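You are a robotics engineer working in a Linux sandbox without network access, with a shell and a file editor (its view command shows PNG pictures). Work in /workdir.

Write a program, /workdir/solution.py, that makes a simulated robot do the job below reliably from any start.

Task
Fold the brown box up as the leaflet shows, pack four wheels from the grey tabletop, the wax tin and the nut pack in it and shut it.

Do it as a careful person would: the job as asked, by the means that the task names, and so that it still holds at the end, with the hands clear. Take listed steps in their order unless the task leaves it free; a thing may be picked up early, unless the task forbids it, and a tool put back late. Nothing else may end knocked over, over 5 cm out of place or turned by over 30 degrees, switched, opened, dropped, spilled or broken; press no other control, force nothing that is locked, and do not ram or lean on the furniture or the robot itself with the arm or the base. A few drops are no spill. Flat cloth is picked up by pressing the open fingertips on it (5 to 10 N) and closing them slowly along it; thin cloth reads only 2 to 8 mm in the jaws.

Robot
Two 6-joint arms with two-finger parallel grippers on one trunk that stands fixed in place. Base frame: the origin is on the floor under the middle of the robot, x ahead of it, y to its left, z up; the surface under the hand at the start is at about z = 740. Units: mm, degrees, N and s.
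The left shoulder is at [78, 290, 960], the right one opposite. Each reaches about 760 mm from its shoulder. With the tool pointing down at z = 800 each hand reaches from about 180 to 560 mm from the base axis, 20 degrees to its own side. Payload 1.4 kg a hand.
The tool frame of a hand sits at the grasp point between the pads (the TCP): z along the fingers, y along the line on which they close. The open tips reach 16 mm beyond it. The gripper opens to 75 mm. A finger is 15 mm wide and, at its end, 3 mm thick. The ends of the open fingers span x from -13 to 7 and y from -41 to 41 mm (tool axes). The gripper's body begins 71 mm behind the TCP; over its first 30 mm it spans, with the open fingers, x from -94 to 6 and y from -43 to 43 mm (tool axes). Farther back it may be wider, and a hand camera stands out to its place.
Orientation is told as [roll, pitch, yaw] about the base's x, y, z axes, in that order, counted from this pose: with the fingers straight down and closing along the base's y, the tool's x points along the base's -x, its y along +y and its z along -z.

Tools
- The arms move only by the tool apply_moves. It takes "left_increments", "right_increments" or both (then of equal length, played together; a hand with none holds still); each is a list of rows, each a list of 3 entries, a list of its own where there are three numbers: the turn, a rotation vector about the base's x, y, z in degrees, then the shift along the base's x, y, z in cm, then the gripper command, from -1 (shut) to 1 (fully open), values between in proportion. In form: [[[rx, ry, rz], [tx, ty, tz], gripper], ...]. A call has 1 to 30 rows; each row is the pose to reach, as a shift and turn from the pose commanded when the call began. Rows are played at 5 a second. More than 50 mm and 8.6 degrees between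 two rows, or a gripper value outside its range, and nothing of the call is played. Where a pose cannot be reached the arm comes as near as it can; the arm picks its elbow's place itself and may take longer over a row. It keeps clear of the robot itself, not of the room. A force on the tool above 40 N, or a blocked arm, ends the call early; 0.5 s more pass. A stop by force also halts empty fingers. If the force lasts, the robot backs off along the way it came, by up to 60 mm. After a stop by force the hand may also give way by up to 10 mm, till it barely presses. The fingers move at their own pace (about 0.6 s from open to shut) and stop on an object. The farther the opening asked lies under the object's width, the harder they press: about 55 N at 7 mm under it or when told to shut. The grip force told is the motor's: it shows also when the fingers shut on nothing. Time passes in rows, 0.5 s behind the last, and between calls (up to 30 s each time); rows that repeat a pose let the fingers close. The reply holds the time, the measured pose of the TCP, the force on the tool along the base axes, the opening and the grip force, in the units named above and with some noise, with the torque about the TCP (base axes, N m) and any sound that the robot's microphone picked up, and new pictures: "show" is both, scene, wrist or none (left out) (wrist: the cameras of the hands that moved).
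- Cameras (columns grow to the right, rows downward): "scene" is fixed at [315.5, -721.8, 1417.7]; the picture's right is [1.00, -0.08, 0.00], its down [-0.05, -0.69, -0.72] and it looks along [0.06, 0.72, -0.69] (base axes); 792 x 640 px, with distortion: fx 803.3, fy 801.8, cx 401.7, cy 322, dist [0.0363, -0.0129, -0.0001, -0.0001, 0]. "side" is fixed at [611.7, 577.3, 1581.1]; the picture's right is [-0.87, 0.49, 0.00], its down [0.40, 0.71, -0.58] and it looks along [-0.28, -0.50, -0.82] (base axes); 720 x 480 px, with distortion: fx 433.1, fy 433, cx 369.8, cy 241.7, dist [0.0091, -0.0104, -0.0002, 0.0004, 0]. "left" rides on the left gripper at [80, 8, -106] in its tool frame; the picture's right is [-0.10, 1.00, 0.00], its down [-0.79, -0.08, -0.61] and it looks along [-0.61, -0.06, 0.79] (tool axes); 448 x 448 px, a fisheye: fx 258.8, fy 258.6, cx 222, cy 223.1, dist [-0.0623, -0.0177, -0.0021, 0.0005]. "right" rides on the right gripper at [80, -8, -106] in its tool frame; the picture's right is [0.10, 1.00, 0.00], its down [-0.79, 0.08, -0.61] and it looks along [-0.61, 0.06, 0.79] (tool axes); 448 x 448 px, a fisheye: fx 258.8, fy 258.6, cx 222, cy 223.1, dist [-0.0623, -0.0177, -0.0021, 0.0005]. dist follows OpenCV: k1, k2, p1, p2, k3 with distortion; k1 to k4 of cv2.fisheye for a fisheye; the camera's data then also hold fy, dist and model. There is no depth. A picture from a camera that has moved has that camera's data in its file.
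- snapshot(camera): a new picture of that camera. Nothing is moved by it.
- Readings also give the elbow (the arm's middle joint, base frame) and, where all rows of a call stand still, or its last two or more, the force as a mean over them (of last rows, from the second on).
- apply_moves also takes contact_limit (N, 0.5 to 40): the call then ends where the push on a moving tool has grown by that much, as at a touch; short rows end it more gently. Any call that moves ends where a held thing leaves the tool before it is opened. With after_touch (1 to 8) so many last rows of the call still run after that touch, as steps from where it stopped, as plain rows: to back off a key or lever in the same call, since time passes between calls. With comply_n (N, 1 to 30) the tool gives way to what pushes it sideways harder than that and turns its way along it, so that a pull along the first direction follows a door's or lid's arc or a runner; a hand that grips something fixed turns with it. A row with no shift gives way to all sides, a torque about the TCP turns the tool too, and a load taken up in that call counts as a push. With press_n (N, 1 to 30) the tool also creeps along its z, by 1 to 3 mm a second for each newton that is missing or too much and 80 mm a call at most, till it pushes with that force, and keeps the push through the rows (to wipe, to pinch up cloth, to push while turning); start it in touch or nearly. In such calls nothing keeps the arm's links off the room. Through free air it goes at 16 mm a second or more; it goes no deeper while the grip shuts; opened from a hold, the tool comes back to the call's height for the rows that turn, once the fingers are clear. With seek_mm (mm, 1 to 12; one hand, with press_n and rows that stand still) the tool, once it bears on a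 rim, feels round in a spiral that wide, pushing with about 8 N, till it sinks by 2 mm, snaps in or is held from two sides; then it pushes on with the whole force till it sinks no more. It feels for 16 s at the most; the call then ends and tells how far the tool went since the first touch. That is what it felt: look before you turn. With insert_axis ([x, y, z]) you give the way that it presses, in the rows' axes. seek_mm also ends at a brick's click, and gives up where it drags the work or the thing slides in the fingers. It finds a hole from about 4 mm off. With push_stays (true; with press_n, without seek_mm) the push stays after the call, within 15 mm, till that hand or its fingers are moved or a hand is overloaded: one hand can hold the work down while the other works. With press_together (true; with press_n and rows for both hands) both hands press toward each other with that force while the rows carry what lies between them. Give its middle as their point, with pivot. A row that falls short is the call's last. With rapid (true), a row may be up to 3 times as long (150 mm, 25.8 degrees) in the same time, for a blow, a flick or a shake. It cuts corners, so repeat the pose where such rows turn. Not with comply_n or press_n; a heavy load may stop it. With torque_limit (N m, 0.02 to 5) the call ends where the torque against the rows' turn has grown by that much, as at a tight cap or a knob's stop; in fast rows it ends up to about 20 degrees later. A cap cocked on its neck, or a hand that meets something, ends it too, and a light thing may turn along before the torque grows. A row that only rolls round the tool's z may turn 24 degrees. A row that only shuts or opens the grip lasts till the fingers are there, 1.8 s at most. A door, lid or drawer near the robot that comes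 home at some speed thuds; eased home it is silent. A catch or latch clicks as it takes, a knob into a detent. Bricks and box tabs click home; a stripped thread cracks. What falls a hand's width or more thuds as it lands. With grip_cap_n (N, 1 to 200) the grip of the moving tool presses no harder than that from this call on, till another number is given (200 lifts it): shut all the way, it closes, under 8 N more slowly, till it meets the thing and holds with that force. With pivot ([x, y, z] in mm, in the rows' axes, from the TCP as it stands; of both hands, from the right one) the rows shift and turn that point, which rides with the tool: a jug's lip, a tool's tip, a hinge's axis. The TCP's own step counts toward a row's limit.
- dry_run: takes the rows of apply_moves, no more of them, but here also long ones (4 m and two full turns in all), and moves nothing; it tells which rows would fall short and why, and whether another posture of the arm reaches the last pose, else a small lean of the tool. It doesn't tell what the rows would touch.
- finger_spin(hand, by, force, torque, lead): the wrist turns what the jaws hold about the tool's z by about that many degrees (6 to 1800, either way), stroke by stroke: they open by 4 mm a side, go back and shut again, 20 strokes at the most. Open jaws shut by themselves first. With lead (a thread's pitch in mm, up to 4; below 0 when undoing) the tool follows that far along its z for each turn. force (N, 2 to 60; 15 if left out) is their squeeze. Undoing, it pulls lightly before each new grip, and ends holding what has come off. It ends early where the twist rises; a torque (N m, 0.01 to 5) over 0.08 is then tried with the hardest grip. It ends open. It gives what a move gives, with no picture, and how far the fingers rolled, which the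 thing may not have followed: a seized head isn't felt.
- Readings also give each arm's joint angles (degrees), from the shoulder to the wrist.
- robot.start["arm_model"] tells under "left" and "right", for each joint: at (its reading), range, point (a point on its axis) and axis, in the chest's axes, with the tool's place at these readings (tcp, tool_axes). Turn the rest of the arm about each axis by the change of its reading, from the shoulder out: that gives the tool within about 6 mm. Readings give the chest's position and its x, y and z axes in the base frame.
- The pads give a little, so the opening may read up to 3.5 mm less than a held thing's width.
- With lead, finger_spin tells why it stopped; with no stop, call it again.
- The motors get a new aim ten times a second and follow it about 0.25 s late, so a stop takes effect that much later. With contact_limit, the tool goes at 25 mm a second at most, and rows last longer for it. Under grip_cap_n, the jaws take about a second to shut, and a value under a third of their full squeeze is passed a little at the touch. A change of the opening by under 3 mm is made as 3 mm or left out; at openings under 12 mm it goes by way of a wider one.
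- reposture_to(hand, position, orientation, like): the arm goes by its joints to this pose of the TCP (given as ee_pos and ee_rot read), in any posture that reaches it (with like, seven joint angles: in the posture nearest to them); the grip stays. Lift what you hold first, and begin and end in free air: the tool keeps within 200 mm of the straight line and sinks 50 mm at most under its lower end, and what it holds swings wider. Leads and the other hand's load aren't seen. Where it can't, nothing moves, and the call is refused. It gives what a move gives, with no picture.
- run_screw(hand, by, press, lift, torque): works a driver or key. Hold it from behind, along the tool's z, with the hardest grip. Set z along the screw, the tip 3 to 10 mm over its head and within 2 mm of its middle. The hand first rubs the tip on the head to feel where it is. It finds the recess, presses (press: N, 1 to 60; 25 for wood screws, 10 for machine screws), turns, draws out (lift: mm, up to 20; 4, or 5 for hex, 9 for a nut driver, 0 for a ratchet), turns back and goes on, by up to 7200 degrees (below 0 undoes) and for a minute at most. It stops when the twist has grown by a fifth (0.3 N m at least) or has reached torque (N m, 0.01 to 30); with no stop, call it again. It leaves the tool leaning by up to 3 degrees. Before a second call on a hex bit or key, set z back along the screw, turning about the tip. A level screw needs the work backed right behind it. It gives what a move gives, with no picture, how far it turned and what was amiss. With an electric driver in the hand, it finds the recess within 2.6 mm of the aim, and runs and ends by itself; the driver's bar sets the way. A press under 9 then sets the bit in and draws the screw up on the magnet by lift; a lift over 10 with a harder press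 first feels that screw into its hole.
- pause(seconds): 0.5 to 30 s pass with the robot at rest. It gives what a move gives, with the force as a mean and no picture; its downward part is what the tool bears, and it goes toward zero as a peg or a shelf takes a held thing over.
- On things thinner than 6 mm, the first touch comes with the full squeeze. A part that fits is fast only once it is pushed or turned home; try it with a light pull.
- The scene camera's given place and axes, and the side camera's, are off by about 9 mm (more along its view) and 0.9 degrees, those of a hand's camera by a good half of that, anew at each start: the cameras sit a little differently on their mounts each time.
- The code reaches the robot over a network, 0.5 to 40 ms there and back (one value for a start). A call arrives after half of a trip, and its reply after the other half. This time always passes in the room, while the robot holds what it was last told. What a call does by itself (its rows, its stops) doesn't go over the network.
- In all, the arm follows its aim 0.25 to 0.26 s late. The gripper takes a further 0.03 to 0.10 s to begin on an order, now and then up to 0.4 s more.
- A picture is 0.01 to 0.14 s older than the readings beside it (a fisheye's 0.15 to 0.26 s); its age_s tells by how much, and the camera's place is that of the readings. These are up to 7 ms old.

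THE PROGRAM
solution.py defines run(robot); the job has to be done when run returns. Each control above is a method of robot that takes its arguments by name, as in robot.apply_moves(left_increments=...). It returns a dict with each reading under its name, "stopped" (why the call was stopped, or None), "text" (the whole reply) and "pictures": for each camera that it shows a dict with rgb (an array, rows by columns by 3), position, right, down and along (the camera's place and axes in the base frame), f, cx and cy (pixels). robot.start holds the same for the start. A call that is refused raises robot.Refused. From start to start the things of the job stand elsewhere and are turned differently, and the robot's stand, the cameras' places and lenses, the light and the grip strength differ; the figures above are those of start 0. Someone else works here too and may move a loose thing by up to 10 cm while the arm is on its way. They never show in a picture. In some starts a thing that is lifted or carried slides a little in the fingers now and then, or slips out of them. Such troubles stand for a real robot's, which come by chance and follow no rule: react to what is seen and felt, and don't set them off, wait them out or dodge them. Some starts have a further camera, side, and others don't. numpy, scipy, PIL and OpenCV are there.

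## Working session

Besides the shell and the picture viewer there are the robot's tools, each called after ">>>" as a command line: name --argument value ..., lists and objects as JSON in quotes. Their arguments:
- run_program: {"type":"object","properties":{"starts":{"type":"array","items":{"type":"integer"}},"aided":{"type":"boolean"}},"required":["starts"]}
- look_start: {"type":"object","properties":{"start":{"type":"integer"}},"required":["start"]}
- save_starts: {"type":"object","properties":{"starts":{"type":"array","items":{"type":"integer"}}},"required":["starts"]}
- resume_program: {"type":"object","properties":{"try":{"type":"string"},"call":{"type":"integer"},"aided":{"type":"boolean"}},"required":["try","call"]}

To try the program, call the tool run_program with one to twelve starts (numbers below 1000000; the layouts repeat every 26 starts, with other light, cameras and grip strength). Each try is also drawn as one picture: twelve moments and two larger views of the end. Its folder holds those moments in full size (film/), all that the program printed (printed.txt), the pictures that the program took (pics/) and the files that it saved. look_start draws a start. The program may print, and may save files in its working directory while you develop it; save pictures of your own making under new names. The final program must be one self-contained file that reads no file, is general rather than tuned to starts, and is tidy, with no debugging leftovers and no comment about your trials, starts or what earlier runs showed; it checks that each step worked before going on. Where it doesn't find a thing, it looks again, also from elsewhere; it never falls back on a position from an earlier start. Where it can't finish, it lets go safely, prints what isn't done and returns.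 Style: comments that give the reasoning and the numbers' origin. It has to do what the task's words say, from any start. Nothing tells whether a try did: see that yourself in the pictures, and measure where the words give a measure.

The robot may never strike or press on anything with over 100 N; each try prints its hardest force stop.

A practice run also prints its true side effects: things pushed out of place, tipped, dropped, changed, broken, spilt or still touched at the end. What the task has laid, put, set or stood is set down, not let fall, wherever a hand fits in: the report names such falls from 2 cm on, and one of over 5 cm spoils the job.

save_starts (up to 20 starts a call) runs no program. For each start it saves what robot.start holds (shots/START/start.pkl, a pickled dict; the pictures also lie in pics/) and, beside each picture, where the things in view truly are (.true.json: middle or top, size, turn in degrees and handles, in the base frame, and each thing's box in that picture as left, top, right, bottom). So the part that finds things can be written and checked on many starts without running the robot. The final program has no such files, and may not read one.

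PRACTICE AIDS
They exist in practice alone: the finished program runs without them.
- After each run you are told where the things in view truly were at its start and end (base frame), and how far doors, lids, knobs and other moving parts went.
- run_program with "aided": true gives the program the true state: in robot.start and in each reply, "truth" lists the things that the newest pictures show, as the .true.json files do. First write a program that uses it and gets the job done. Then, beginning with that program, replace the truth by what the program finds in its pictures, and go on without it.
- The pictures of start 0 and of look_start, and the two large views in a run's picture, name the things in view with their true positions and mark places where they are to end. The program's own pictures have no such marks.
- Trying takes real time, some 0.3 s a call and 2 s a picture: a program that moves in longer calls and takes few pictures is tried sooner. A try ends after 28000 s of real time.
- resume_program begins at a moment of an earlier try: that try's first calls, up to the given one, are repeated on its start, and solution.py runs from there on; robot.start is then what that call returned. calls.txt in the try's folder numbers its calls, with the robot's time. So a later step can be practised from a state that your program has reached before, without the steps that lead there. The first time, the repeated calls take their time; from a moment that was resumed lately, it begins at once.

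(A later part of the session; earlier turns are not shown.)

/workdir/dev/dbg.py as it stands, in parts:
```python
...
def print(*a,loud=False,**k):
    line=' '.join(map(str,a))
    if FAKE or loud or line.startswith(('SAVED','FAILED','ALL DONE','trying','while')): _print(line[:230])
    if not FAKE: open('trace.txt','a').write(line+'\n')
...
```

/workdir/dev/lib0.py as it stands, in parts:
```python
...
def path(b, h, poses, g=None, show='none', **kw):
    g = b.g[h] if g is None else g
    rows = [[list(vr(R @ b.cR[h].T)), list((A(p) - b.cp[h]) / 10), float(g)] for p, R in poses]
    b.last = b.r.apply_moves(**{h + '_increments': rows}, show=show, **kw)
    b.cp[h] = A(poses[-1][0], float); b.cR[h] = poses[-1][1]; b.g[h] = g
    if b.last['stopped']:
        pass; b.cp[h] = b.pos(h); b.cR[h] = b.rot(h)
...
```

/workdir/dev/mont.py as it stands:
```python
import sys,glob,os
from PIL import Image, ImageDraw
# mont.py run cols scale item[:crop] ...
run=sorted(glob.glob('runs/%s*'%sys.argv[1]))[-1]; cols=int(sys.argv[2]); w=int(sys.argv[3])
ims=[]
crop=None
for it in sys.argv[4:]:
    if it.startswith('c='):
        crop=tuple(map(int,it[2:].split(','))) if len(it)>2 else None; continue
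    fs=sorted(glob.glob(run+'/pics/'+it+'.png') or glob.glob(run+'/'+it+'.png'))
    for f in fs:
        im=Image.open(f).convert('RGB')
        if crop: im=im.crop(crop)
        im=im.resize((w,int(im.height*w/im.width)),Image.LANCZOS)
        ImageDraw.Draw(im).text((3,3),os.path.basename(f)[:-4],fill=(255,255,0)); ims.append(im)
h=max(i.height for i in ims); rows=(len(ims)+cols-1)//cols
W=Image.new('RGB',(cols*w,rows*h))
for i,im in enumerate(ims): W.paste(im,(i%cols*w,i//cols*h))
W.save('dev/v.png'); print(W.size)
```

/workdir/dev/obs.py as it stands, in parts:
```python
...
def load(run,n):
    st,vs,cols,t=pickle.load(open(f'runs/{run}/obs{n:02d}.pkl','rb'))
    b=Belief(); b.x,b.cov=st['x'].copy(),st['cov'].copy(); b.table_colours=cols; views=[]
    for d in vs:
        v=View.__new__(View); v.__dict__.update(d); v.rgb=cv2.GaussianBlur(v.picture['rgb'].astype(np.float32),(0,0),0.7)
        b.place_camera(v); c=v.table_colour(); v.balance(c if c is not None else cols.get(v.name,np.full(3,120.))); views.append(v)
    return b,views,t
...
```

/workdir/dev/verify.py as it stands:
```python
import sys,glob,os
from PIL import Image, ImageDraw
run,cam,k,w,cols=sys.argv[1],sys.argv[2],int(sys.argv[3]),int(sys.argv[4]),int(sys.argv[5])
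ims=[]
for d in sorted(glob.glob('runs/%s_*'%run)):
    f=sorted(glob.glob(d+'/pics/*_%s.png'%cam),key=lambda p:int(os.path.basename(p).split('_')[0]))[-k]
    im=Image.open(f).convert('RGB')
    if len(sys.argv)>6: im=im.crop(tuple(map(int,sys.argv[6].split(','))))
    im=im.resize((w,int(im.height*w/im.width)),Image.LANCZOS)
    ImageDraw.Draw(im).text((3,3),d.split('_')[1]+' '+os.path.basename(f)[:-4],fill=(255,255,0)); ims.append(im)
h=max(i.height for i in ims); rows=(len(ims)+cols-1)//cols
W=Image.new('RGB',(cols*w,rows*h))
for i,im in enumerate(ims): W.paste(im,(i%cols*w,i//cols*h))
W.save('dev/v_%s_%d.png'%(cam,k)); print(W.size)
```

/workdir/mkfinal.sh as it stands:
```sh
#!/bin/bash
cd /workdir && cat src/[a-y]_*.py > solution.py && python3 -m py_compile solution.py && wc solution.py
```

```bash
cd /workdir; cat src/d_work.py; for s in 113 121 126; do echo == $s; cat runs/064_start$s/printed.txt; ls runs/064_start$s/film | tr '\n' ' '; done
```

```text
# ---------------------------------------------------------------- small moves and looks

TIP = A([0.0, 0.0, 15.7])           # the middle between the fingers' ends, in tool axes
TIP_EDGE = TIP + 6.7 * X            # their edge on the camera's side, which comes down first when the wrist leans that way
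HOME = {"left": A([290.0, 220.0, 960.0]), "right": A([290.0, -380.0, 960.0])}       # out of the cameras' and each other's way
HAND_BALLS = len(hand_spheres(0)) + 5       # the first so many of the arm's balls are its hand and wrist


def heading(hand, place):
    """The direction from the shoulder to that place."""
    x, y, _ = place - SHOULDER[hand]
    return np.degrees(np.arctan2(y, x))


def tool_axes(yaw=0.0, lean=(0, 0)):
    """Fingers down and turned by yaw, then the wrist leant by so many degrees toward +x and +y."""
    return turn([-lean[1], lean[0], 0]) @ turn(yaw * Z) @ DOWN


def leaning(yaw, lean):
    """Fingers down, the wrist leant toward the camera's side, and all turned by yaw. The jaws stay level."""
    return turn(yaw * Z) @ turn(-lean * Y) @ DOWN


class Worker:
    """What folding and packing have in common: getting about, looking, and trying again."""

    def __init__(self, robot):
        self.belief = Belief()
        self.hands = Hands(robot, self.belief)
        self.fixed_cameras = [name for name in robot.start["pictures"] if name not in SIGN]
        self.last_out = "right"         # the hand that set out last; the other one may be holding the box for it

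    def at(self, place, rot, opening, point=TIP, push=(0, 0, 0), panel="floor", angle=None, folds=()):
        """An aim given in the flat blank's coordinates, carried along by that panel (folded to that angle)."""
        angles = {**self.belief.angles(), **dict(folds), **({} if angle is None else {panel: angle})}
        axes, shift = panel_frames(angles, *self.belief.box())[panel]
        return Aim(axes @ A(place, float) + shift, axes @ rot, opening, point, axes @ A(push, float))

    def way(self, vector):
        """From the box's axes to the base's."""
        return self.belief.box()[0] @ A(vector, float)

    def in_box(self, place):
        rot, origin = self.belief.box()
        return (place - origin) @ rot

    def angle(self, crease):
        return self.belief.angles()[crease]

    def opening(self, hand):
        return self.hands.reply[hand + "_opening"]

    def miss(self, hand):
        """From where the hand is to where it is meant to be."""
        aim = self.hands.aim(hand)
        return aim.place - self.hands.place(hand, aim.point)

    def tightness(self, hand, aim, obstacles=np.zeros((0, 3)), room=0):
        """How much clearance a pose lacks, 0 if none: to the joints' ends, a stretched elbow, the robot's base (kept clear
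        below x = 163 and z = 850) and the other arm, all by the readings; to the leaflet's corner, and to the obstacles."""
        joints = inverse(hand, aim.tcp, aim.rot)
        if joints is None:
            return 999
        read = joints - self.belief.joint_error(hand)
        own, other = arm_spheres(hand, read, aim.opening), arm_spheres(OTHER[hand], self.hands.arms[OTHER[hand]].joints, 75)
        apart = (cdist(own[:, :3], other[:, :3]) - own[:, 3:] - other[:, 3]).min()
        x, _, z, radius = own[:HAND_BALLS].T
        base = (np.maximum(x - 163, z - 850) - radius).min()
        x, y, z, _ = arm_spheres(hand, joints, aim.opening)[:HAND_BALLS].T
        leaflet = (np.maximum(np.interp(y, [30, 130, 400], [600, 550, 490]) + 0.3 * (z - TABLE) - x, 30 - y) - radius).min()
        gap = (cdist(obstacles, np.c_[x, y, z]) - radius).min(initial=room)
        lacks = [3 * (10 - joint_margin(read)), 52 - joints[2], 2 * (20 - base), 3 * (45 - apart), (10 - leaflet) / 4, 3 * (room - gap)]
        return np.maximum(lacks, 0).sum()

    def go(self, hand, *aims, **options):
        self.both({hand: list(aims)}, **options)

    def both(self, paths, yielding=False, **options):
        """Card that yields or snaps through is taken for a lost load or a blow, and stops the call.
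        Where that is to be expected, go on from the nearest aim; only a third blow is a real obstacle."""
        first, blows = next(iter(paths)), 0
        for _ in range(8):
            if self.hands.move(paths, **options):
                return
            blows += "left the tool" not in self.hands.trouble
            if not (yielding and self.hands.reply["stopped"]) or blows == 3:
                break
            done = np.argmin([np.linalg.norm(aim.tcp - self.hands.place(first)) for aim in paths[first]])
            paths = {hand: path[min(done, len(path) - 1):] for hand, path in paths.items()}
        raise Unfinished("a move was stopped: " + self.hands.trouble)

    def travel(self, hand, goal, *then, height=None, **options):
        """Through free air by the joints, which never leaves the arm's reach. The way arches over the whole box,
        or else up to the height given and as much more as keeps the hand off the card."""
        card, start = rim_points(self.belief.frames()), self.hands.aim(hand)
        height = card[:, 2].max() + 70 if height is None else TABLE + height

        def gap(aim):
            return (cdist(card, aim.balls[:, :3]) - aim.balls[:, 3]).min()

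        first, last = self.hands.arms[hand].joints_for(start), self.hands.arms[hand].joints_for(goal)
        route, room = [], min(40, gap(start), gap(goal))
        for share in np.linspace(0, 1, 3 + int(np.abs(last - first).max() / 5))[1:-1]:
            tcp, rot = forward(hand, first + share * (last - first) + self.belief.joint_error(hand))[:2]
            aim = Aim(tcp, rot, start.opening + share * (goal.opening - start.opening))
            lift = max(0, min(height, *(end.tcp[2] + 2 * np.linalg.norm((tcp - end.tcp)[:2]) for end in (start, goal))) - tcp[2])
            lift += next((more for more in range(0, 130, 10) if gap(aim.but((lift + more) * Z)) >= room - 3), 0)
            while lift > 0 and joint_margin(inverse(hand, tcp + lift * Z, rot)) < 3:
                lift = max(0, lift - 5)
            route.append(aim.but(lift * Z))
        if self.is_home(hand):
            self.last_out = hand
        self.go(hand, *route, goal, *then, speed=200, **options)

    def draw_back(self, hand, distance=50, opening=None):
        """Take the push off, so that the fingers don't shoot ahead, then open to that width and draw back along them."""
        aim = self.hands.aim(hand).but(push=0 * Z)
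        if opening is not None:
            self.go(hand, aim, aim, aim.but(opening=opening), rest=2, yielding=True)
            aim = aim.but(opening=opening)
        self.go(hand, aim, aim.but(-distance * aim.rot[:, 2]), speed=120, yielding=True)

    def is_home(self, hand, within=30):
        return np.linalg.norm(self.hands.aim(hand).tcp - HOME[hand]) < within

    def go_home(self, hand):
        if not self.is_home(hand, 1):
            self.travel(hand, Aim(HOME[hand], DOWN, 75), grip_cap_n=200)
        self.hands.restate(hand)

    def withdraw(self, hand, distance=50, opening=None):
        self.draw_back(hand, distance, opening)
        self.go_home(hand)

    def let_go(self):
        """After a mishap: open a little, draw back along the fingers and go home. The hand that holds the box goes
        last, since card that springs back against a finger would else hang on it."""
        for hand in (self.last_out, OTHER[self.last_out]):
            for _ in range(3):
                try:
                    if not self.is_home(hand):
                        self.draw_back(hand, 60, min(75, self.opening(hand) + 20))
                    self.go_home(hand)
                    break
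                except Unfinished as trouble:
                    print(f"while the {hand} hand let go, {trouble}")

    def touch(self, hand, aim):
        """Come down on the aim's place and only then push: a blow at speed would stop the arm."""
        free = aim.but(push=0 * Z)
        self.travel(hand, free.but(70 * Z), free.but(12 * Z))
        self.go(hand, free.but(-4 * Z), speed=20)
        self.go(hand, aim.but(-Z))

    # ----- looking

    def look_from(self, hand, aim, **options):
        self.travel(hand, aim, rest=2, show="wrist", **options)
        return self.hands.look([hand])[0]

    def look_at(self, hand, target, height=170):
        """Point the fingers at the target from the shoulder's side, as near as the box and the other arm allow.
        If the robot ends the move short of that, the view from where the hand got to will do."""
        yaw, card = heading(hand, target), rim_points(self.belief.frames())
        aims = [Aim(target, leaning(yaw + more, lean), 75, (height + rise) / cos(lean) * Z)
                for rise in (0, 60, 120) for more in (0, 35, -35) for lean in (22, 8, 35)]
        try:
            return self.look_from(hand, min(aims, key=lambda aim: self.tightness(hand, aim, card, 60)))
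        except Unfinished:
            if self.hands.reply["stopped"]:
                raise
        self.go(hand, self.hands.aim(hand), rest=2, show="wrist")
        return self.hands.look([hand])[0]

    def observe(self, hands=(), creases=()):
        """Find the box anew with the fixed cameras and with these hands, which are free; if need be from higher up
        and farther afield. The hands look between the box's middle and the panels whose creases are to be measured.
        Returns the views."""
        panels = [self.at([*PANELS[name].corners.mean(0), 0], DOWN, 0, panel=name).place for name in creases]
        middle = self.belief.box()[1]
        target = middle + 0.7 * (np.mean(panels, 0) - middle) if panels else middle
        for height, distance, angle in ((170, 130, 30), (260, 250, 90)):
            views = self.hands.look(self.fixed_cameras)
            for hand in hands:
                views.append(self.look_at(hand, target, height))
                self.go_home(hand)
            self.belief.box_may_have_moved(8, 3)
            if self.belief.track(views, creases, distance, angle):
                return views
        raise Unfinished("the box was not found again in the shape that it should have")

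    def find_blank(self):
        """Look at the middle of the table with all cameras, from one pair of places after another."""
        for x, y, z in ((330, 150, 980), (400, 170, 1040), (260, 220, 1020)):
            self.both({hand: [Aim([x, s * y, z], tool_axes(-s * 20), 75)] for hand, s in SIGN.items()}, speed=150, rest=2, show="both")
            views = self.hands.look(SIGN)
            for view in views:
                self.belief.measure_fingertips(view)
                self.go_home(view.name)
            views += self.hands.look(self.fixed_cameras)
            self.belief.assume_box(400, 0, 0, 30, 6)        # the search goes out from the middle of the table
            if self.belief.track(views, distance=300, angle=60):
                return
        raise Unfinished("the flat box was not found")

    def survey(self):
        """Find the flat blank, and measure each arm's errors on it in three postures that differ in all joints."""
        self.find_blank()
        for hand, s in SIGN.items():
            for place, yaw, lean in (((60, s * 20, 110), -s * 60, (0, 0)), ((50, s * 90, 90), s * 20, (0, s * 25)),
                                     ((110, s * 40, 130), 0, (-15, 0))):
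                aim = self.at(place, tool_axes(yaw, lean), 75, (0, 0, 0))
                inward = -turn(heading(hand, aim.place) * Z) @ X
                aims = [aim.but(shift * inward) for shift in range(0, 300, 20)]
                view = self.look_from(hand, min(aims, key=lambda aim: self.tightness(hand, aim)))
                self.belief.measure_fingertips(view)
                self.belief.fit([view])
            self.go_home(hand)

    # ----- trying again

    def recover(self, trouble):
        print("trying again, since", trouble)
        self.let_go()

    def attempt(self, step, done, creases=(), tries=4):
        """Do a step, which begins and ends with the hands clear, and look. Do it again while it isn't done."""
        for _ in range(tries):
            if done():
                return
            try:
                step()
            except Unfinished as trouble:
                self.recover(trouble)
            self.observe(SIGN, creases)
        if not done():
            raise Unfinished(f"it did not work in {tries} tries")
== 113
trying again, since the wheel is not between the jaws
Done: the box is folded, packed and shut.
00_0s.png 01_67s.png 02_153s.png 03_315s.png 04_491s.png 05_614s.png 06_750s.png 07_897s.png 08_1041s.png 09_1174s.png 10_1296s.png 11_1395s.png == 121
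trying again, since the left hand does not hold the front wall
Done: the box is folded, packed and shut.
00_0s.png 01_73s.png 02_194s.png 03_329s.png 04_491s.png 05_654s.png 06_777s.png 07_987s.png 08_1084s.png 09_1177s.png 10_1340s.png 11_1439s.png == 126
trying again, since the wheel is not between the jaws
Done: the box is folded, packed and shut.
00_0s.png 01_68s.png 02_170s.png 03_320s.png 04_482s.png 05_617s.png 06_764s.png 07_912s.png 08_1020s.png 09_1132s.png 10_1291s.png 11_1388s.png 
```

```bash
cd /workdir; python3 - <<'EOF'
import glob,os
for s in (121,104):
    fs=sorted(glob.glob(f'runs/064_start{s}/pics/*_scene.png'))
    print(s,[os.path.basename(f)[:3] for f in fs])
    import json
    out=[]
    for f in fs:
        j=json.load(open(f[:-3]+'json'))
        out.append(j.get('time'))
    print(out[:5], list(j.keys()))
EOF
python3 dev/mont.py 064_start121 6 260 'film/*'
```

```text
121 ['000', '001', '004', '090', '120', '131', '143', '172', '191', '210', '223', '233', '272', '285', '327', '348', '363', '381', '399', '413', '422', '442', '453', '472', '483', '500', '511', '527', '541', '547', '565', '583', '601', '619', '637', '655', '669', '696']
[None, None, None, None, None] ['position', 'right', 'down', 'along', 'f', 'cx', 'cy', 'fy', 'dist', 'model', 'age_s']
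104 ['000', '001', '004', '090', '120', '131', '143', '173', '192', '211', '224', '234', '280', '305', '320', '338', '356', '371', '380', '400', '411', '430', '441', '459', '470', '486', '500', '506', '524', '542', '561', '580', '598', '616', '630', '660']
[None, None, None, None, None] ['position', 'right', 'down', 'along', 'f', 'cx', 'cy', 'fy', 'dist', 'model', 'age_s']
(1560, 324)
```

View /workdir/dev/v.png

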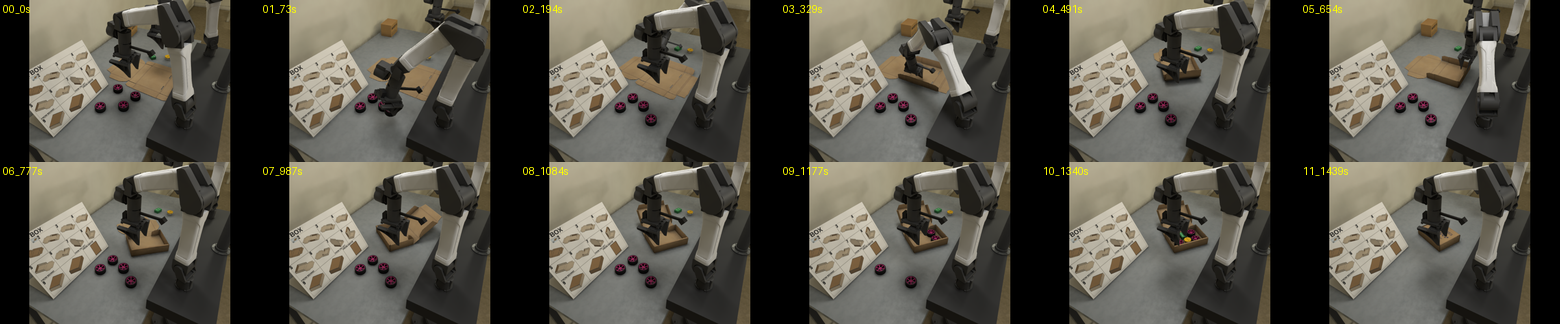

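```bash
cd /workdir; ls runs/064_start121/pics | grep png | awk -F_ '$1>=223 && $1<=332' | tr '\n' ' '; python3 dev/mont.py 064_start121 4 400 '22[5-9]_left' '23[0-9]_left' '27[0-9]_*t' '28[0-9]_*t' '272_scene' '3[12]*_right'
```

```text
223_scene.png 224_side.png 225_left.png 233_scene.png 234_side.png 235_left.png 272_scene.png 273_side.png 274_left.png 276_right.png 285_scene.png 286_side.png 287_left.png 327_scene.png 328_side.png 329_right.png (1600, 800)
```

View /workdir/dev/v.png

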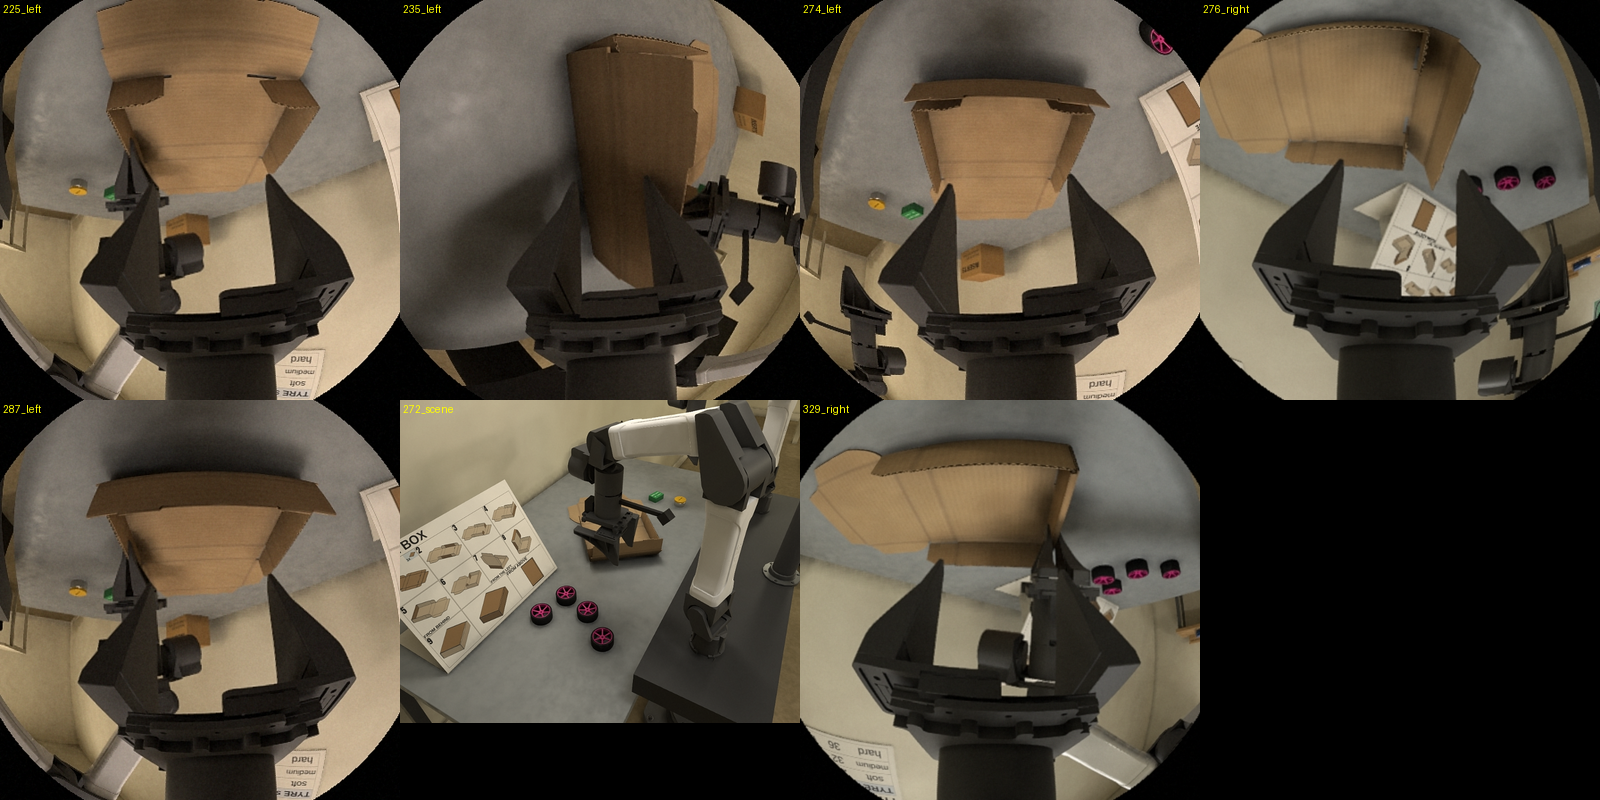

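```bash
cd /workdir; cat mk.sh; cat dev/dbg.py
```

```text
#!/bin/bash
# mk.sh 'python settings' [RUN STATE]... : build solution.py for dev; embeds these states (chosen by the robot's time) and prints the calls to resume from
cat src/[a-y]_*.py dev/dbg.py > solution.py
if [ -f "$1" ]; then cat "$1" >> solution.py; else echo "$1" >> solution.py; fi
shift
python3 - "$@" <<'P'
import sys,glob,base64,re
a=sys.argv[1:]
for name,st in zip(a[::2],a[1::2]):
    run=(glob.glob('runs/'+name)+sorted(glob.glob('runs/%s*'%name)))[0]
    t=re.search(r'SAVED %s t ([\d.]+)'%st,open((glob.glob(run+'/saved.txt')+[run+'/printed.txt'])[0]).read()).group(1)
    open('solution.py','a').write('\nimport base64\nSTATES[%s]=base64.b64decode(%r)\n'%(t,base64.b64encode(open(f'{run}/{st}.pkl','rb').read())))
    print(run,t,[l[:50] for l in open(run+'/calls.txt') if re.search(r'\b%s\b'%re.escape(t),l[:40])])
P
python3 -m py_compile solution.py

# ======== dev helpers
import pickle, time, sys, traceback
np.set_printoptions(precision=1, suppress=True, linewidth=200)
SHORT={'right side':'sR','left side':'sL','right front ear':'feR','left front ear':'feL','right back ear':'beR','left back ear':'beL','front wall':'F','wall top':'T','inner wall':'I','back wall':'B','lid':'L','right lid wing':'wR','left lid wing':'wL','lid flap':'fl'}
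def finger_edges(opening):
    behind = np.arange(0, 66, 1.5); thick = np.interp(behind, [0, 25, 65], [3, 6.5, 23])
    return np.vstack([np.c_[x + 0 * behind, s * (opening / 2 + y * thick), TIP[2] - behind] for x in (6.7, -13 - behind) for y in (0, 1) for s in (1, -1)])
def truth(reply):
    out={}
    for t in reply.get('truth',[]):
        if t['name']=='brown box': out['box']=(*t['centre'],(t['yaw']+270)%360-180,t['tilt'])
        elif 'now' in t: out[t['name'][10:]]=t['now']
    T={t['name'][10:]:t for t in reply.get('truth',[])}
    if 'box' in out and not out['box'][4] and 'back wall' not in out:
        Q=turn(out['box'][3]*Z); o=A(out['box'][:3]); loc=lambda p:(A(p)-o)@Q-[81.5,0,.5]
        if 'lid' in T: p=loc(T['lid']['pivot']); out['back wall']=np.degrees(np.arctan2(p[2],p[0]))
    return out
def tstr(reply):
    return ' '.join('%s=%s'%(SHORT.get(k,k), ('%.0f'%v) if k!='box' else ','.join('%.0f'%a for a in v)) for k,v in truth(reply).items() if k=='box' or abs(v)>=1.5 and not(k in QUIET and abs(v-90)<8))
def odd(r):
    return [l[:200] for l in r['text'].split('\n') if l.strip() and not l.startswith(('time','stops so far','left_','right_','left joints','right joints','chest','truth')) and 'png' not in l and 'icture' not in l]
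_print=print
def print(*a,loud=False,**k):
    line=' '.join(map(str,a))
    if FAKE or loud or line.startswith(('SAVED','FAILED','ALL DONE','trying','while')): _print(line[:230])
    if not FAKE: open('trace.txt','a').write(line+'\n')
fmt=lambda v:','.join('%.0f'%x for x in v)
SHARE=[0]; _fit=Belief.fit
def _spyfit(s,v): SHARE[0]=_fit(s,v); return SHARE[0]
Belief.fit=_spyfit
FAULT=None; FAKE=False; QUIET=(); STATE=None; STATES={}; TRACE={}; STOP=None
SKIP=('go','roll','pinch','travel','draw_back','braced','follow','both','touch','withdraw','go_home','look_from','<lambda>','<listcomp>')
class Spy:
    "passes calls on; keeps the newest truth and counts the calls"
    def __init__(s,robot): s.r=robot; s.start=robot.start; s.Refused=robot.Refused; s.t={}; s.things=[]; s.when=None
    def __getattr__(s,name):
        def call(**kw):
            r=getattr(s.r,name)(**kw)
            if r.get('pictures') and r.get('truth'):
                s.t.update(truth(r)); s.things=[t for t in r['truth'] if t['name'] in KINDS]
            return r
        return call
class Dev(Job):
    trace=0
    def __init__(s,robot,state=None):
        robot=robot if FAKE else Spy(robot)
        Job.__init__(s,robot); s.r=robot; s.b=s.belief; s.h=s.hands; s.n=0
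        if state:
            s.b.__dict__.update(state['b']); s.__dict__.update(state.get('j',{})); s.h.stopped=set(state.get('stopped',())); s.h.clicks=state.get('clicks',0)
            for h in SIGN:
                a=s.h.arms[h]; a.command,a.joints,a.lead,d=state[h]; a.aim=Aim(**d)
    def state(s):
        return {'b':s.b.__dict__,'stopped':s.h.stopped,'clicks':s.h.clicks,'j':{k:v for k,v in s.__dict__.items() if k not in('r','b','h','belief','hands','trace','n','tried_grips','carried')},**{h:(a.command,a.joints,a.lead,a.aim.__dict__) for h,a in s.h.arms.items()}}
    def save(s,name):
        if FAKE: return
        s.h.reply=s.r.pause(seconds=0.5); pickle.dump(s.state(),open(name+'.pkl','wb')); open('saved.txt','a').write('SAVED %s t %s\n'%(name,s.h.reply['time']))
    def rep(s,h,tag=''):
        Q,o=s.b.box(); a=s.h.aim(h); r=s.h.reply
        print(tag,h[0],fmt((a.place-o)@Q),'d',fmt((s.h.place(h,a.point)-a.place)@Q),'F',fmt(A(r[h+'_ft_force'])@Q),'w%.0f'%r[h+'_opening'],tstr(r) if r['pictures'] else '', *odd(r))
    def log(s):
        s.n+=1; pickle.dump((s.b.__dict__,s.h.reply),open('log%02d.pkl'%s.n,'wb'))
    def both(s,paths,**kw):
        f=sys._getframe(1)
        while f.f_code.co_name in SKIP: f=f.f_back
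        trace=TRACE.get(f.f_code.co_name,s.trace)
        if trace>1 and kw.get('show','none')=='none': kw['show']='scene' if trace==2 else 'both'
        if FAULT and not FAKE and not s.__dict__.get('faulted') and FAULT(s,f,paths): s.faulted=1; raise Unfinished('PROVOKED')
        err=None
        try: Job.both(s,paths,**kw)
        except Unfinished as e: err=e
        if FAKE:
            s.r.report(s,paths,f)
            if err: raise err
            return
        if trace>1: s.log()
        if trace or err or odd(s.h.reply):
            for h in list(paths)[:1 if trace else 2]: s.rep(h,'  %d %s:%d'%(s.n,f.f_code.co_name[:10],f.f_lineno))
        if err: raise err
    def go_home(s,hand):
        stopped=hand in s.h.stopped
        if stopped and not FAKE:
            s.h.stopped.remove(hand); Job.go_home(s,hand); s.h.stopped.add(hand); m=s.miss(hand)
            if np.linalg.norm(m)>3: print('  resync',hand,m)
        Job.go_home(s,hand)
    def observe(s,*a,**k):
        x=s.b.x.copy(); before=s.b.angles()
        if not FAKE: s.r.t={}; s.h.reply={**s.h.reply,'pictures':{}}
        track=s.b.track
        def spy(views,*aa,**kk):
            if not FAKE:
                s.n+=1; pickle.dump((dict(x=s.b.x,cov=s.b.cov),[{k:v for k,v in w.__dict__.items() if k in('name','picture','joints','opening','mount')} for w in views],s.b.table_colours,s.r.t),open('obs%02d.pkl'%s.n,'wb'))
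                return track(views,*aa,**kk)
            return 1
        s.b.track=spy
        err=None
        try: views=Job.observe(s,*a,**k)
        except Unfinished as e: err=e
        finally: del s.b.track
        if FAKE: return views
        t=s.r.t; an=s.b.angles()
        print(' ',s.n,'OBS',fmt(x[POSE]),'->',fmt(s.b.x[POSE]),'err',s.b.x[POSE]-A(t['box'])[[0,1,3]] if 'box' in t else None,'%.0f%%'%(100*SHARE[0]),
              ' '.join('%s=%.0f/%s'%(SHORT[k],an[k],'%.0f'%t[k] if k in t else '?') for k in an if (k in t and abs(t[k]-an[k])>4) or abs(before[k]-an[k])>4 or k in (a[1] if len(a)>1 else ())))
        if err: raise err
        return views
    def contents(s):
        c=Job.contents(s); print('  inside',[(t.name[:3],fmt(s.in_box(t.place)[:2]),int(t.doubt)) for t in c]); return c
    def pick(s,thing,things,*a):
        if not FAKE: print('  pick',thing.name,fmt(thing.place[:2]),fmt(s.plan_grip(thing,things,*a)))
        return Job.pick(s,thing,things,*a)
    def set_down(s,hand,aim):
        Job.set_down(s,hand,aim); short=0
        if not FAKE: s.h.reply=s.r.apply_moves(**{hand+'_increments':[[[0,0,0],[0,0,0],s.h.aim(hand).opening/37.5-1]]},show='wrist')
        if not FAKE and s.r.things:
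            t=min(s.r.things,key=lambda t:np.linalg.norm(A(t['centre'][:2])-aim.place[:2]))
            print('  set',t['name'],fmt(aim.place[:2]),'err',fmt(A(t['centre'][:2])-aim.place[:2]),'z',t['centre'][2],'tilt',t['tilt'],'short %.1f'%short,'slid',fmt(aim.point-gripping(Z,0,20,0).point))
        return short
def run(robot):
    STATE=pickle.loads(STATES[min(STATES,key=lambda t:abs(t-robot.start['time']))]) if STATES and robot.start['time']>0 else None
    d=Dev(robot,STATE); first=STATE['j']['stage']-('laid' not in STATE['j']) if STATE else 0; t0=time.time()
    for i,(name,step) in enumerate(d.plan()):
        if i<first: continue
        if STOP is not None and i>=STOP: break
        d.stage=i
        if i>first: d.save('s%d'%i)
        print('== %d %s (real %.0f)'%(i,name,time.time()-t0))
        try: step()
        except Unfinished as e:
            print('FAILED',name,e); d.let_go(); return
        except Exception:
            print(traceback.format_exc()[-220:],loud=True); print(traceback.format_exc()); print('FAILED',name); return
        if i==0 and not FAKE: print('  box',d.b.x[POSE],'true',d.r.t.get('box'),'errors',d.b.joint_error('left'),d.b.joint_error('right'))
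    d.stage=i+(STOP is None); d.save('s%d'%d.stage); print('ALL DONE',d.h.reply['time'])
```

```bash
cd /workdir; awk '$1>=208 && $1<=325' runs/064_start121/calls.txt | awk '{printf "%s:%s%s  ", $1,$2,substr($4,1,1)}'; echo; echo; awk '$1>=208 && $1<=290' runs/064_start104/calls.txt | awk '{printf "%s:%s%s  ", $1,$2,substr($4,1,1)}'
```

```text
208:453.9a  209:454.6a  210:455.4a  211:456.1a  212:457.4a  213:458.1a  214:459.3a  215:460.3a  216:461.2a  217:462.3a  218:463.1a  219:464.3a  220:465.4a  221:466.6a  222:467.7a  223:469.4a  224:471.2a  225:472.3a  226:474.1a  227:475.4a  228:481.6a  229:482.3r  230:484.7a  231:486.0a  232:489.8a  233:490.5r  234:490.5s  235:490.6s  236:492.9a  237:494.9a  238:498.5a  239:501.6a  240:508.6a  241:510.5a  242:512.4a  243:513.1a  244:514.1a  245:516.4a  246:516.4s  247:516.5s  248:519.9a  249:522.9a  250:528.8a  251:530.3a  252:531.7a  253:532.4a  254:533.1a  255:533.9a  256:534.8a  257:535.7a  258:536.7a  259:537.8a  260:539.4a  261:540.4a  262:541.1a  263:542.0a  264:542.8a  265:544.0a  266:545.0a  267:545.9a  268:548.1a  269:549.5a  270:550.2a  271:551.0a  272:551.7a  273:553.1a  274:554.5a  275:555.9a  276:557.6a  277:559.2a  278:560.6a  279:563.0a  280:564.2a  281:564.9a  282:567.6a  283:569.0a  284:572.7a  285:573.5r  286:573.5s  287:573.5s  288:577.0a  289:579.9a  290:582.0a  291:587.4a  292:588.8a  293:590.5a  294:591.6a  295:593.8a  296:595.5a  297:596.9a  298:598.3a  299:599.8a  300:604.5a  301:606.7a  302:612.6a  303:613.4r  304:615.5a  305:620.5a  306:620.5s  307:620.5s  308:623.7a  309:626.5a  310:629.9a  311:633.0a  312:641.4a  313:642.7a  314:645.9a  315:646.6a  316:650.5a  317:652.7a  318:654.1a  319:659.0a  320:659.1s  321:659.1s  322:661.9a  323:664.3a  324:667.7a  325:670.9a  

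208:445.2a  209:445.9a  210:446.9a  211:447.6a  212:448.8a  213:450.0a  214:451.0a  215:451.7a  216:452.6a  217:453.8a  218:455.1a  219:455.8a  220:456.5a  221:457.7a  222:458.6a  223:459.9a  224:460.7a  225:461.4a  226:462.1a  227:463.7a  228:465.4a  229:466.6a  230:468.3a  231:469.5a  232:471.2a  233:472.9a  234:474.1a  235:474.8a  236:477.3a  237:478.6a  238:482.3a  239:483.1r  240:483.1s  241:483.1s  242:486.5a  243:489.5a  244:491.6a  245:496.9a  246:498.2a  247:499.9a  248:501.1a  249:502.8a  250:503.9a  251:506.0a  252:507.1a  253:509.0a  254:510.7a  255:512.1a  256:513.3a  257:514.8a  258:519.5a  259:521.6a  260:527.6a  261:528.3r  262:530.6a  263:535.6a  264:535.6s  265:535.6s  266:538.2a  267:540.3a  268:543.7a  269:546.6a  270:554.8a  271:556.2a  272:559.4a  273:560.1a  274:564.1a  275:566.0a  276:567.3a  277:572.2a  278:572.2s  279:572.3s  280:575.0a  281:577.4a  282:580.8a  283:583.7a  284:587.4a  285:588.7a  286:589.6a  287:592.3a  288:598.9a  289:602.0a  290:604.3a  
```

```bash
cd /workdir; cat > solution.py <<'EOF'
def run(robot):
    s=robot.start
    print(s['text'][:900])
    for cam in ('left','right','scene','side'):
        try:
            r=robot.snapshot(camera=cam)
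        except Exception as e:
            print(cam,e); continue
        print(cam,[(t['name'][10:],t['now']) for t in r.get('truth',[]) if 'now' in t])
EOF
```

```text
(no output)
```

>>> resume_program --try "064_start121" --call 225 --aided true

```text
start 121: the program ran to its end; ended at 472 s after 4 calls; force stops 0; side effects: tyre box front is still touched; tyre box roll is still touched; tyre box inner is still touched; tyre box right side is still touched; picture: runs/065_start121/film.png
truly, at the start (base frame, mm): brown box middle [313.0, -52.0, 741.0], turned -94.0 degrees; wheel middle [466.0, 158.0, 754.0], turned -65.0 degrees; brown box inside top [314.0, -52.0, 743.0], turned -94.0 degrees; wheel middle [347.0, 165.0, 754.0], turned -89.0 degrees; wheel middle [471.0, 325.0, 754.0], turned -57.0 degrees; wheel middle [368.0, 261.0, 754.0], turned -99.0 degrees; wax tin middle [321.0, -308.0, 753.0], turned 71.0 degrees; nut pack middle [429.0, -270.0, 751.0], turned 140.0 degrees; brown box right side middle [304.0, -188.0, 741.0], turned to 0.0 degrees (shut 90.0, open 0.0); brown box left side middle [321.0, 84.0, 741.0], turned to 0.0 degrees (shut 90.0, open 0.0); brown box right front ear middle [197.0, -181.0, 741.0], turned to -0.0 degrees (shut 90.0, open 0.0); brown box right back ear middle [410.0, -195.0, 741.0], turned to 0.0 degrees (shut 90.0, open 0.0); brown box front wall middle [207.0, -46.0, 741.0], turned to -0.0 degrees (shut 90.0, open 0.0); brown box back wall middle [419.0, -59.0, 741.0], turned to -0.0 degrees (shut 90.0, open 0.0); brown box left back ear middle [427.0, 77.0, 741.0], turned to 0.0 degrees (shut 90.0, open 0.0); brown box wall top middle [179.0, -44.0, 741.0], turned to -0.0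 degrees (shut 90.0, open 0.0)
truly, at the end (base frame, mm): brown box middle [441.0, -71.0, 741.0], turned -143.0 degrees; wheel middle [451.0, 238.0, 754.0], turned -54.0 degrees; brown box inside top [442.0, -73.0, 743.0], turned -143.0 degrees; wheel middle [291.0, 321.0, 754.0], turned -19.0 degrees; wheel middle [471.0, 325.0, 754.0], turned -57.0 degrees; wheel middle [368.0, 261.0, 754.0], turned -99.0 degrees; wax tin middle [339.0, -408.0, 753.0], turned 79.0 degrees; nut pack middle [437.0, -405.0, 751.0], turned -107.0 degrees; brown box wall top middle [392.0, -7.0, 794.0], turned to 5.0 degrees (shut 90.0, open 0.0); brown box front wall middle [391.0, -7.0, 766.0], turned to 90.6 degrees (shut 90.0, open 0.0); brown box right side middle [352.0, -140.0, 766.0], turned to 88.1 degrees (shut 90.0, open 0.0); brown box inner wall middle [393.0, -9.0, 821.0], turned to -1.3 degrees (shut 90.0, open 0.0); brown box left front ear middle [462.0, 42.0, 770.0], turned to 91.1 degrees (shut 90.0, open 0.0); brown box right back ear middle [415.0, -224.0, 766.0], turned to -2.7 degrees (shut 90.0, open 0.0); brown box right front ear middle [328.0, -61.0, 767.0], turned to 91.6 degrees (shut 90.0, open 0.0); brown box left side middle [532.0, -2.0, 766.0], turned to 82.1 degrees (shut 90.0, open 0.0)
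truly, parts that move: brown box right side turns from 90 (shut) to 0 (open) degrees: 0 at the start, 0 to 141.1 on the way, 88.1 at the end; brown box left side turns from 90 (shut) to 0 (open) degrees: 0 at the start, 0 to 138.8 on the way, 82.1 at the end; brown box right front ear turns from 90 (shut) to 0 (open) degrees: -0 at the start, -10.6 to 156.1 on the way, 91.6 at the end; brown box right back ear turns from 90 (shut) to 0 (open) degrees: 0 at the start, -12.9 to 48.7 on the way, -2.7 at the end; brown box front wall turns from 90 (shut) to 0 (open) degrees: -0 at the start, -0 to 91.3 on the way, 90.6 at the end; brown box back wall turns from 90 (shut) to 0 (open) degrees: -0 at the start, -0.7 to 4.4 on the way, 0.1 at the end; brown box left back ear turns from 90 (shut) to 0 (open) degrees: 0 at the start, -6.7 to 1.3 on the way, -1 at the end; brown box wall top turns from 90 (shut) to 0 (open) degrees: -0 at the start, -0 to 62.1 on the way, 5 at the end
time: 472.3
left_ee_pos: [401.6, -3.9, 789.4]
left_ee_rot: [-0.4, -23.6, -141.8]
left_ft_force: [-3.6, -4.1, 6.3]
left_mean force: [-2.09, -4.45, 6.98]
left_wrist_torque: [0.76, -0.81, 0.03]
left_opening: 2.4
left_grip_force: 55.0
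left_joint angles: [38.5, 53.9, 0.0, 69.1, 63.3, 67.1, -104.7]
left_elbow: [242.9, 155.2, 1116.1]
right_ee_pos: [363.5, -156.5, 775.7]
right_ee_rot: [1.4, 18.3, -50.4]
right_ft_force: [-0.4, -3.0, 17.5]
right_mean force: [-0.91, -3.39, 17.52]
right_wrist_torque: [0.08, -0.02, -0.33]
right_opening: 2.1
right_grip_force: 54.8
right_joint angles: [10.8, 39.9, 0.0, 106.0, 41.8, 73.4, 60.3]
right_elbow: [246.0, -263.9, 1162.0]
left joints allow a turn about the tool's z of: [10.0, -230.0]
right joints allow a turn about the tool's z of: [50.0, -180.0]
chest position: [-0.5, -0.0, 960.1]
chest axes: [[1.0, 0.0, 0.0005], [0.0, 1.0, 0.0], [-0.0005, 0.0, 1.0]]
left [('wall top', 5.0), ('front wall', 90.6), ('right side', 88.1), ('inner wall', -1.4), ('left front ear', 91.1), ('right back ear', -2.7), ('right front ear', 91.6), ('left side', 82.1)]
right [('wall top', 5.0), ('front wall', 90.6), ('right side', 88.1), ('inner wall', -1.4), ('left front ear', 91.1), ('right back ear', -2.7), ('right front ear', 91.6), ('left side', 82.1)]
scene [('wall top', 5.0), ('front wall', 90.6), ('right side', 88.1), ('inner wall', -1.3), ('left front ear', 91.1), ('right back ear', -2.7), ('right front ear', 91.6), ('left side', 82.1)]
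side [('wall top', 5.0), ('front wall', 90.6), ('right side', 88.1), ('inner wall', -1.3), ('left front ear', 91.1), ('right back ear', -2.7), ('right front ear', 91.6), ('left side', 82.1)]
```

```bash
cd /workdir; ./mkfinal.sh; cat src/*.py | cmp - solution.py && echo restored; ls runs | tail -2
```

```text
  1963  13455 106200 solution.py
restored
064_start126
065_start121
```

```bash
cd /workdir
cat src/*.py | cmp - solution.py && echo final
```

```text
final
```

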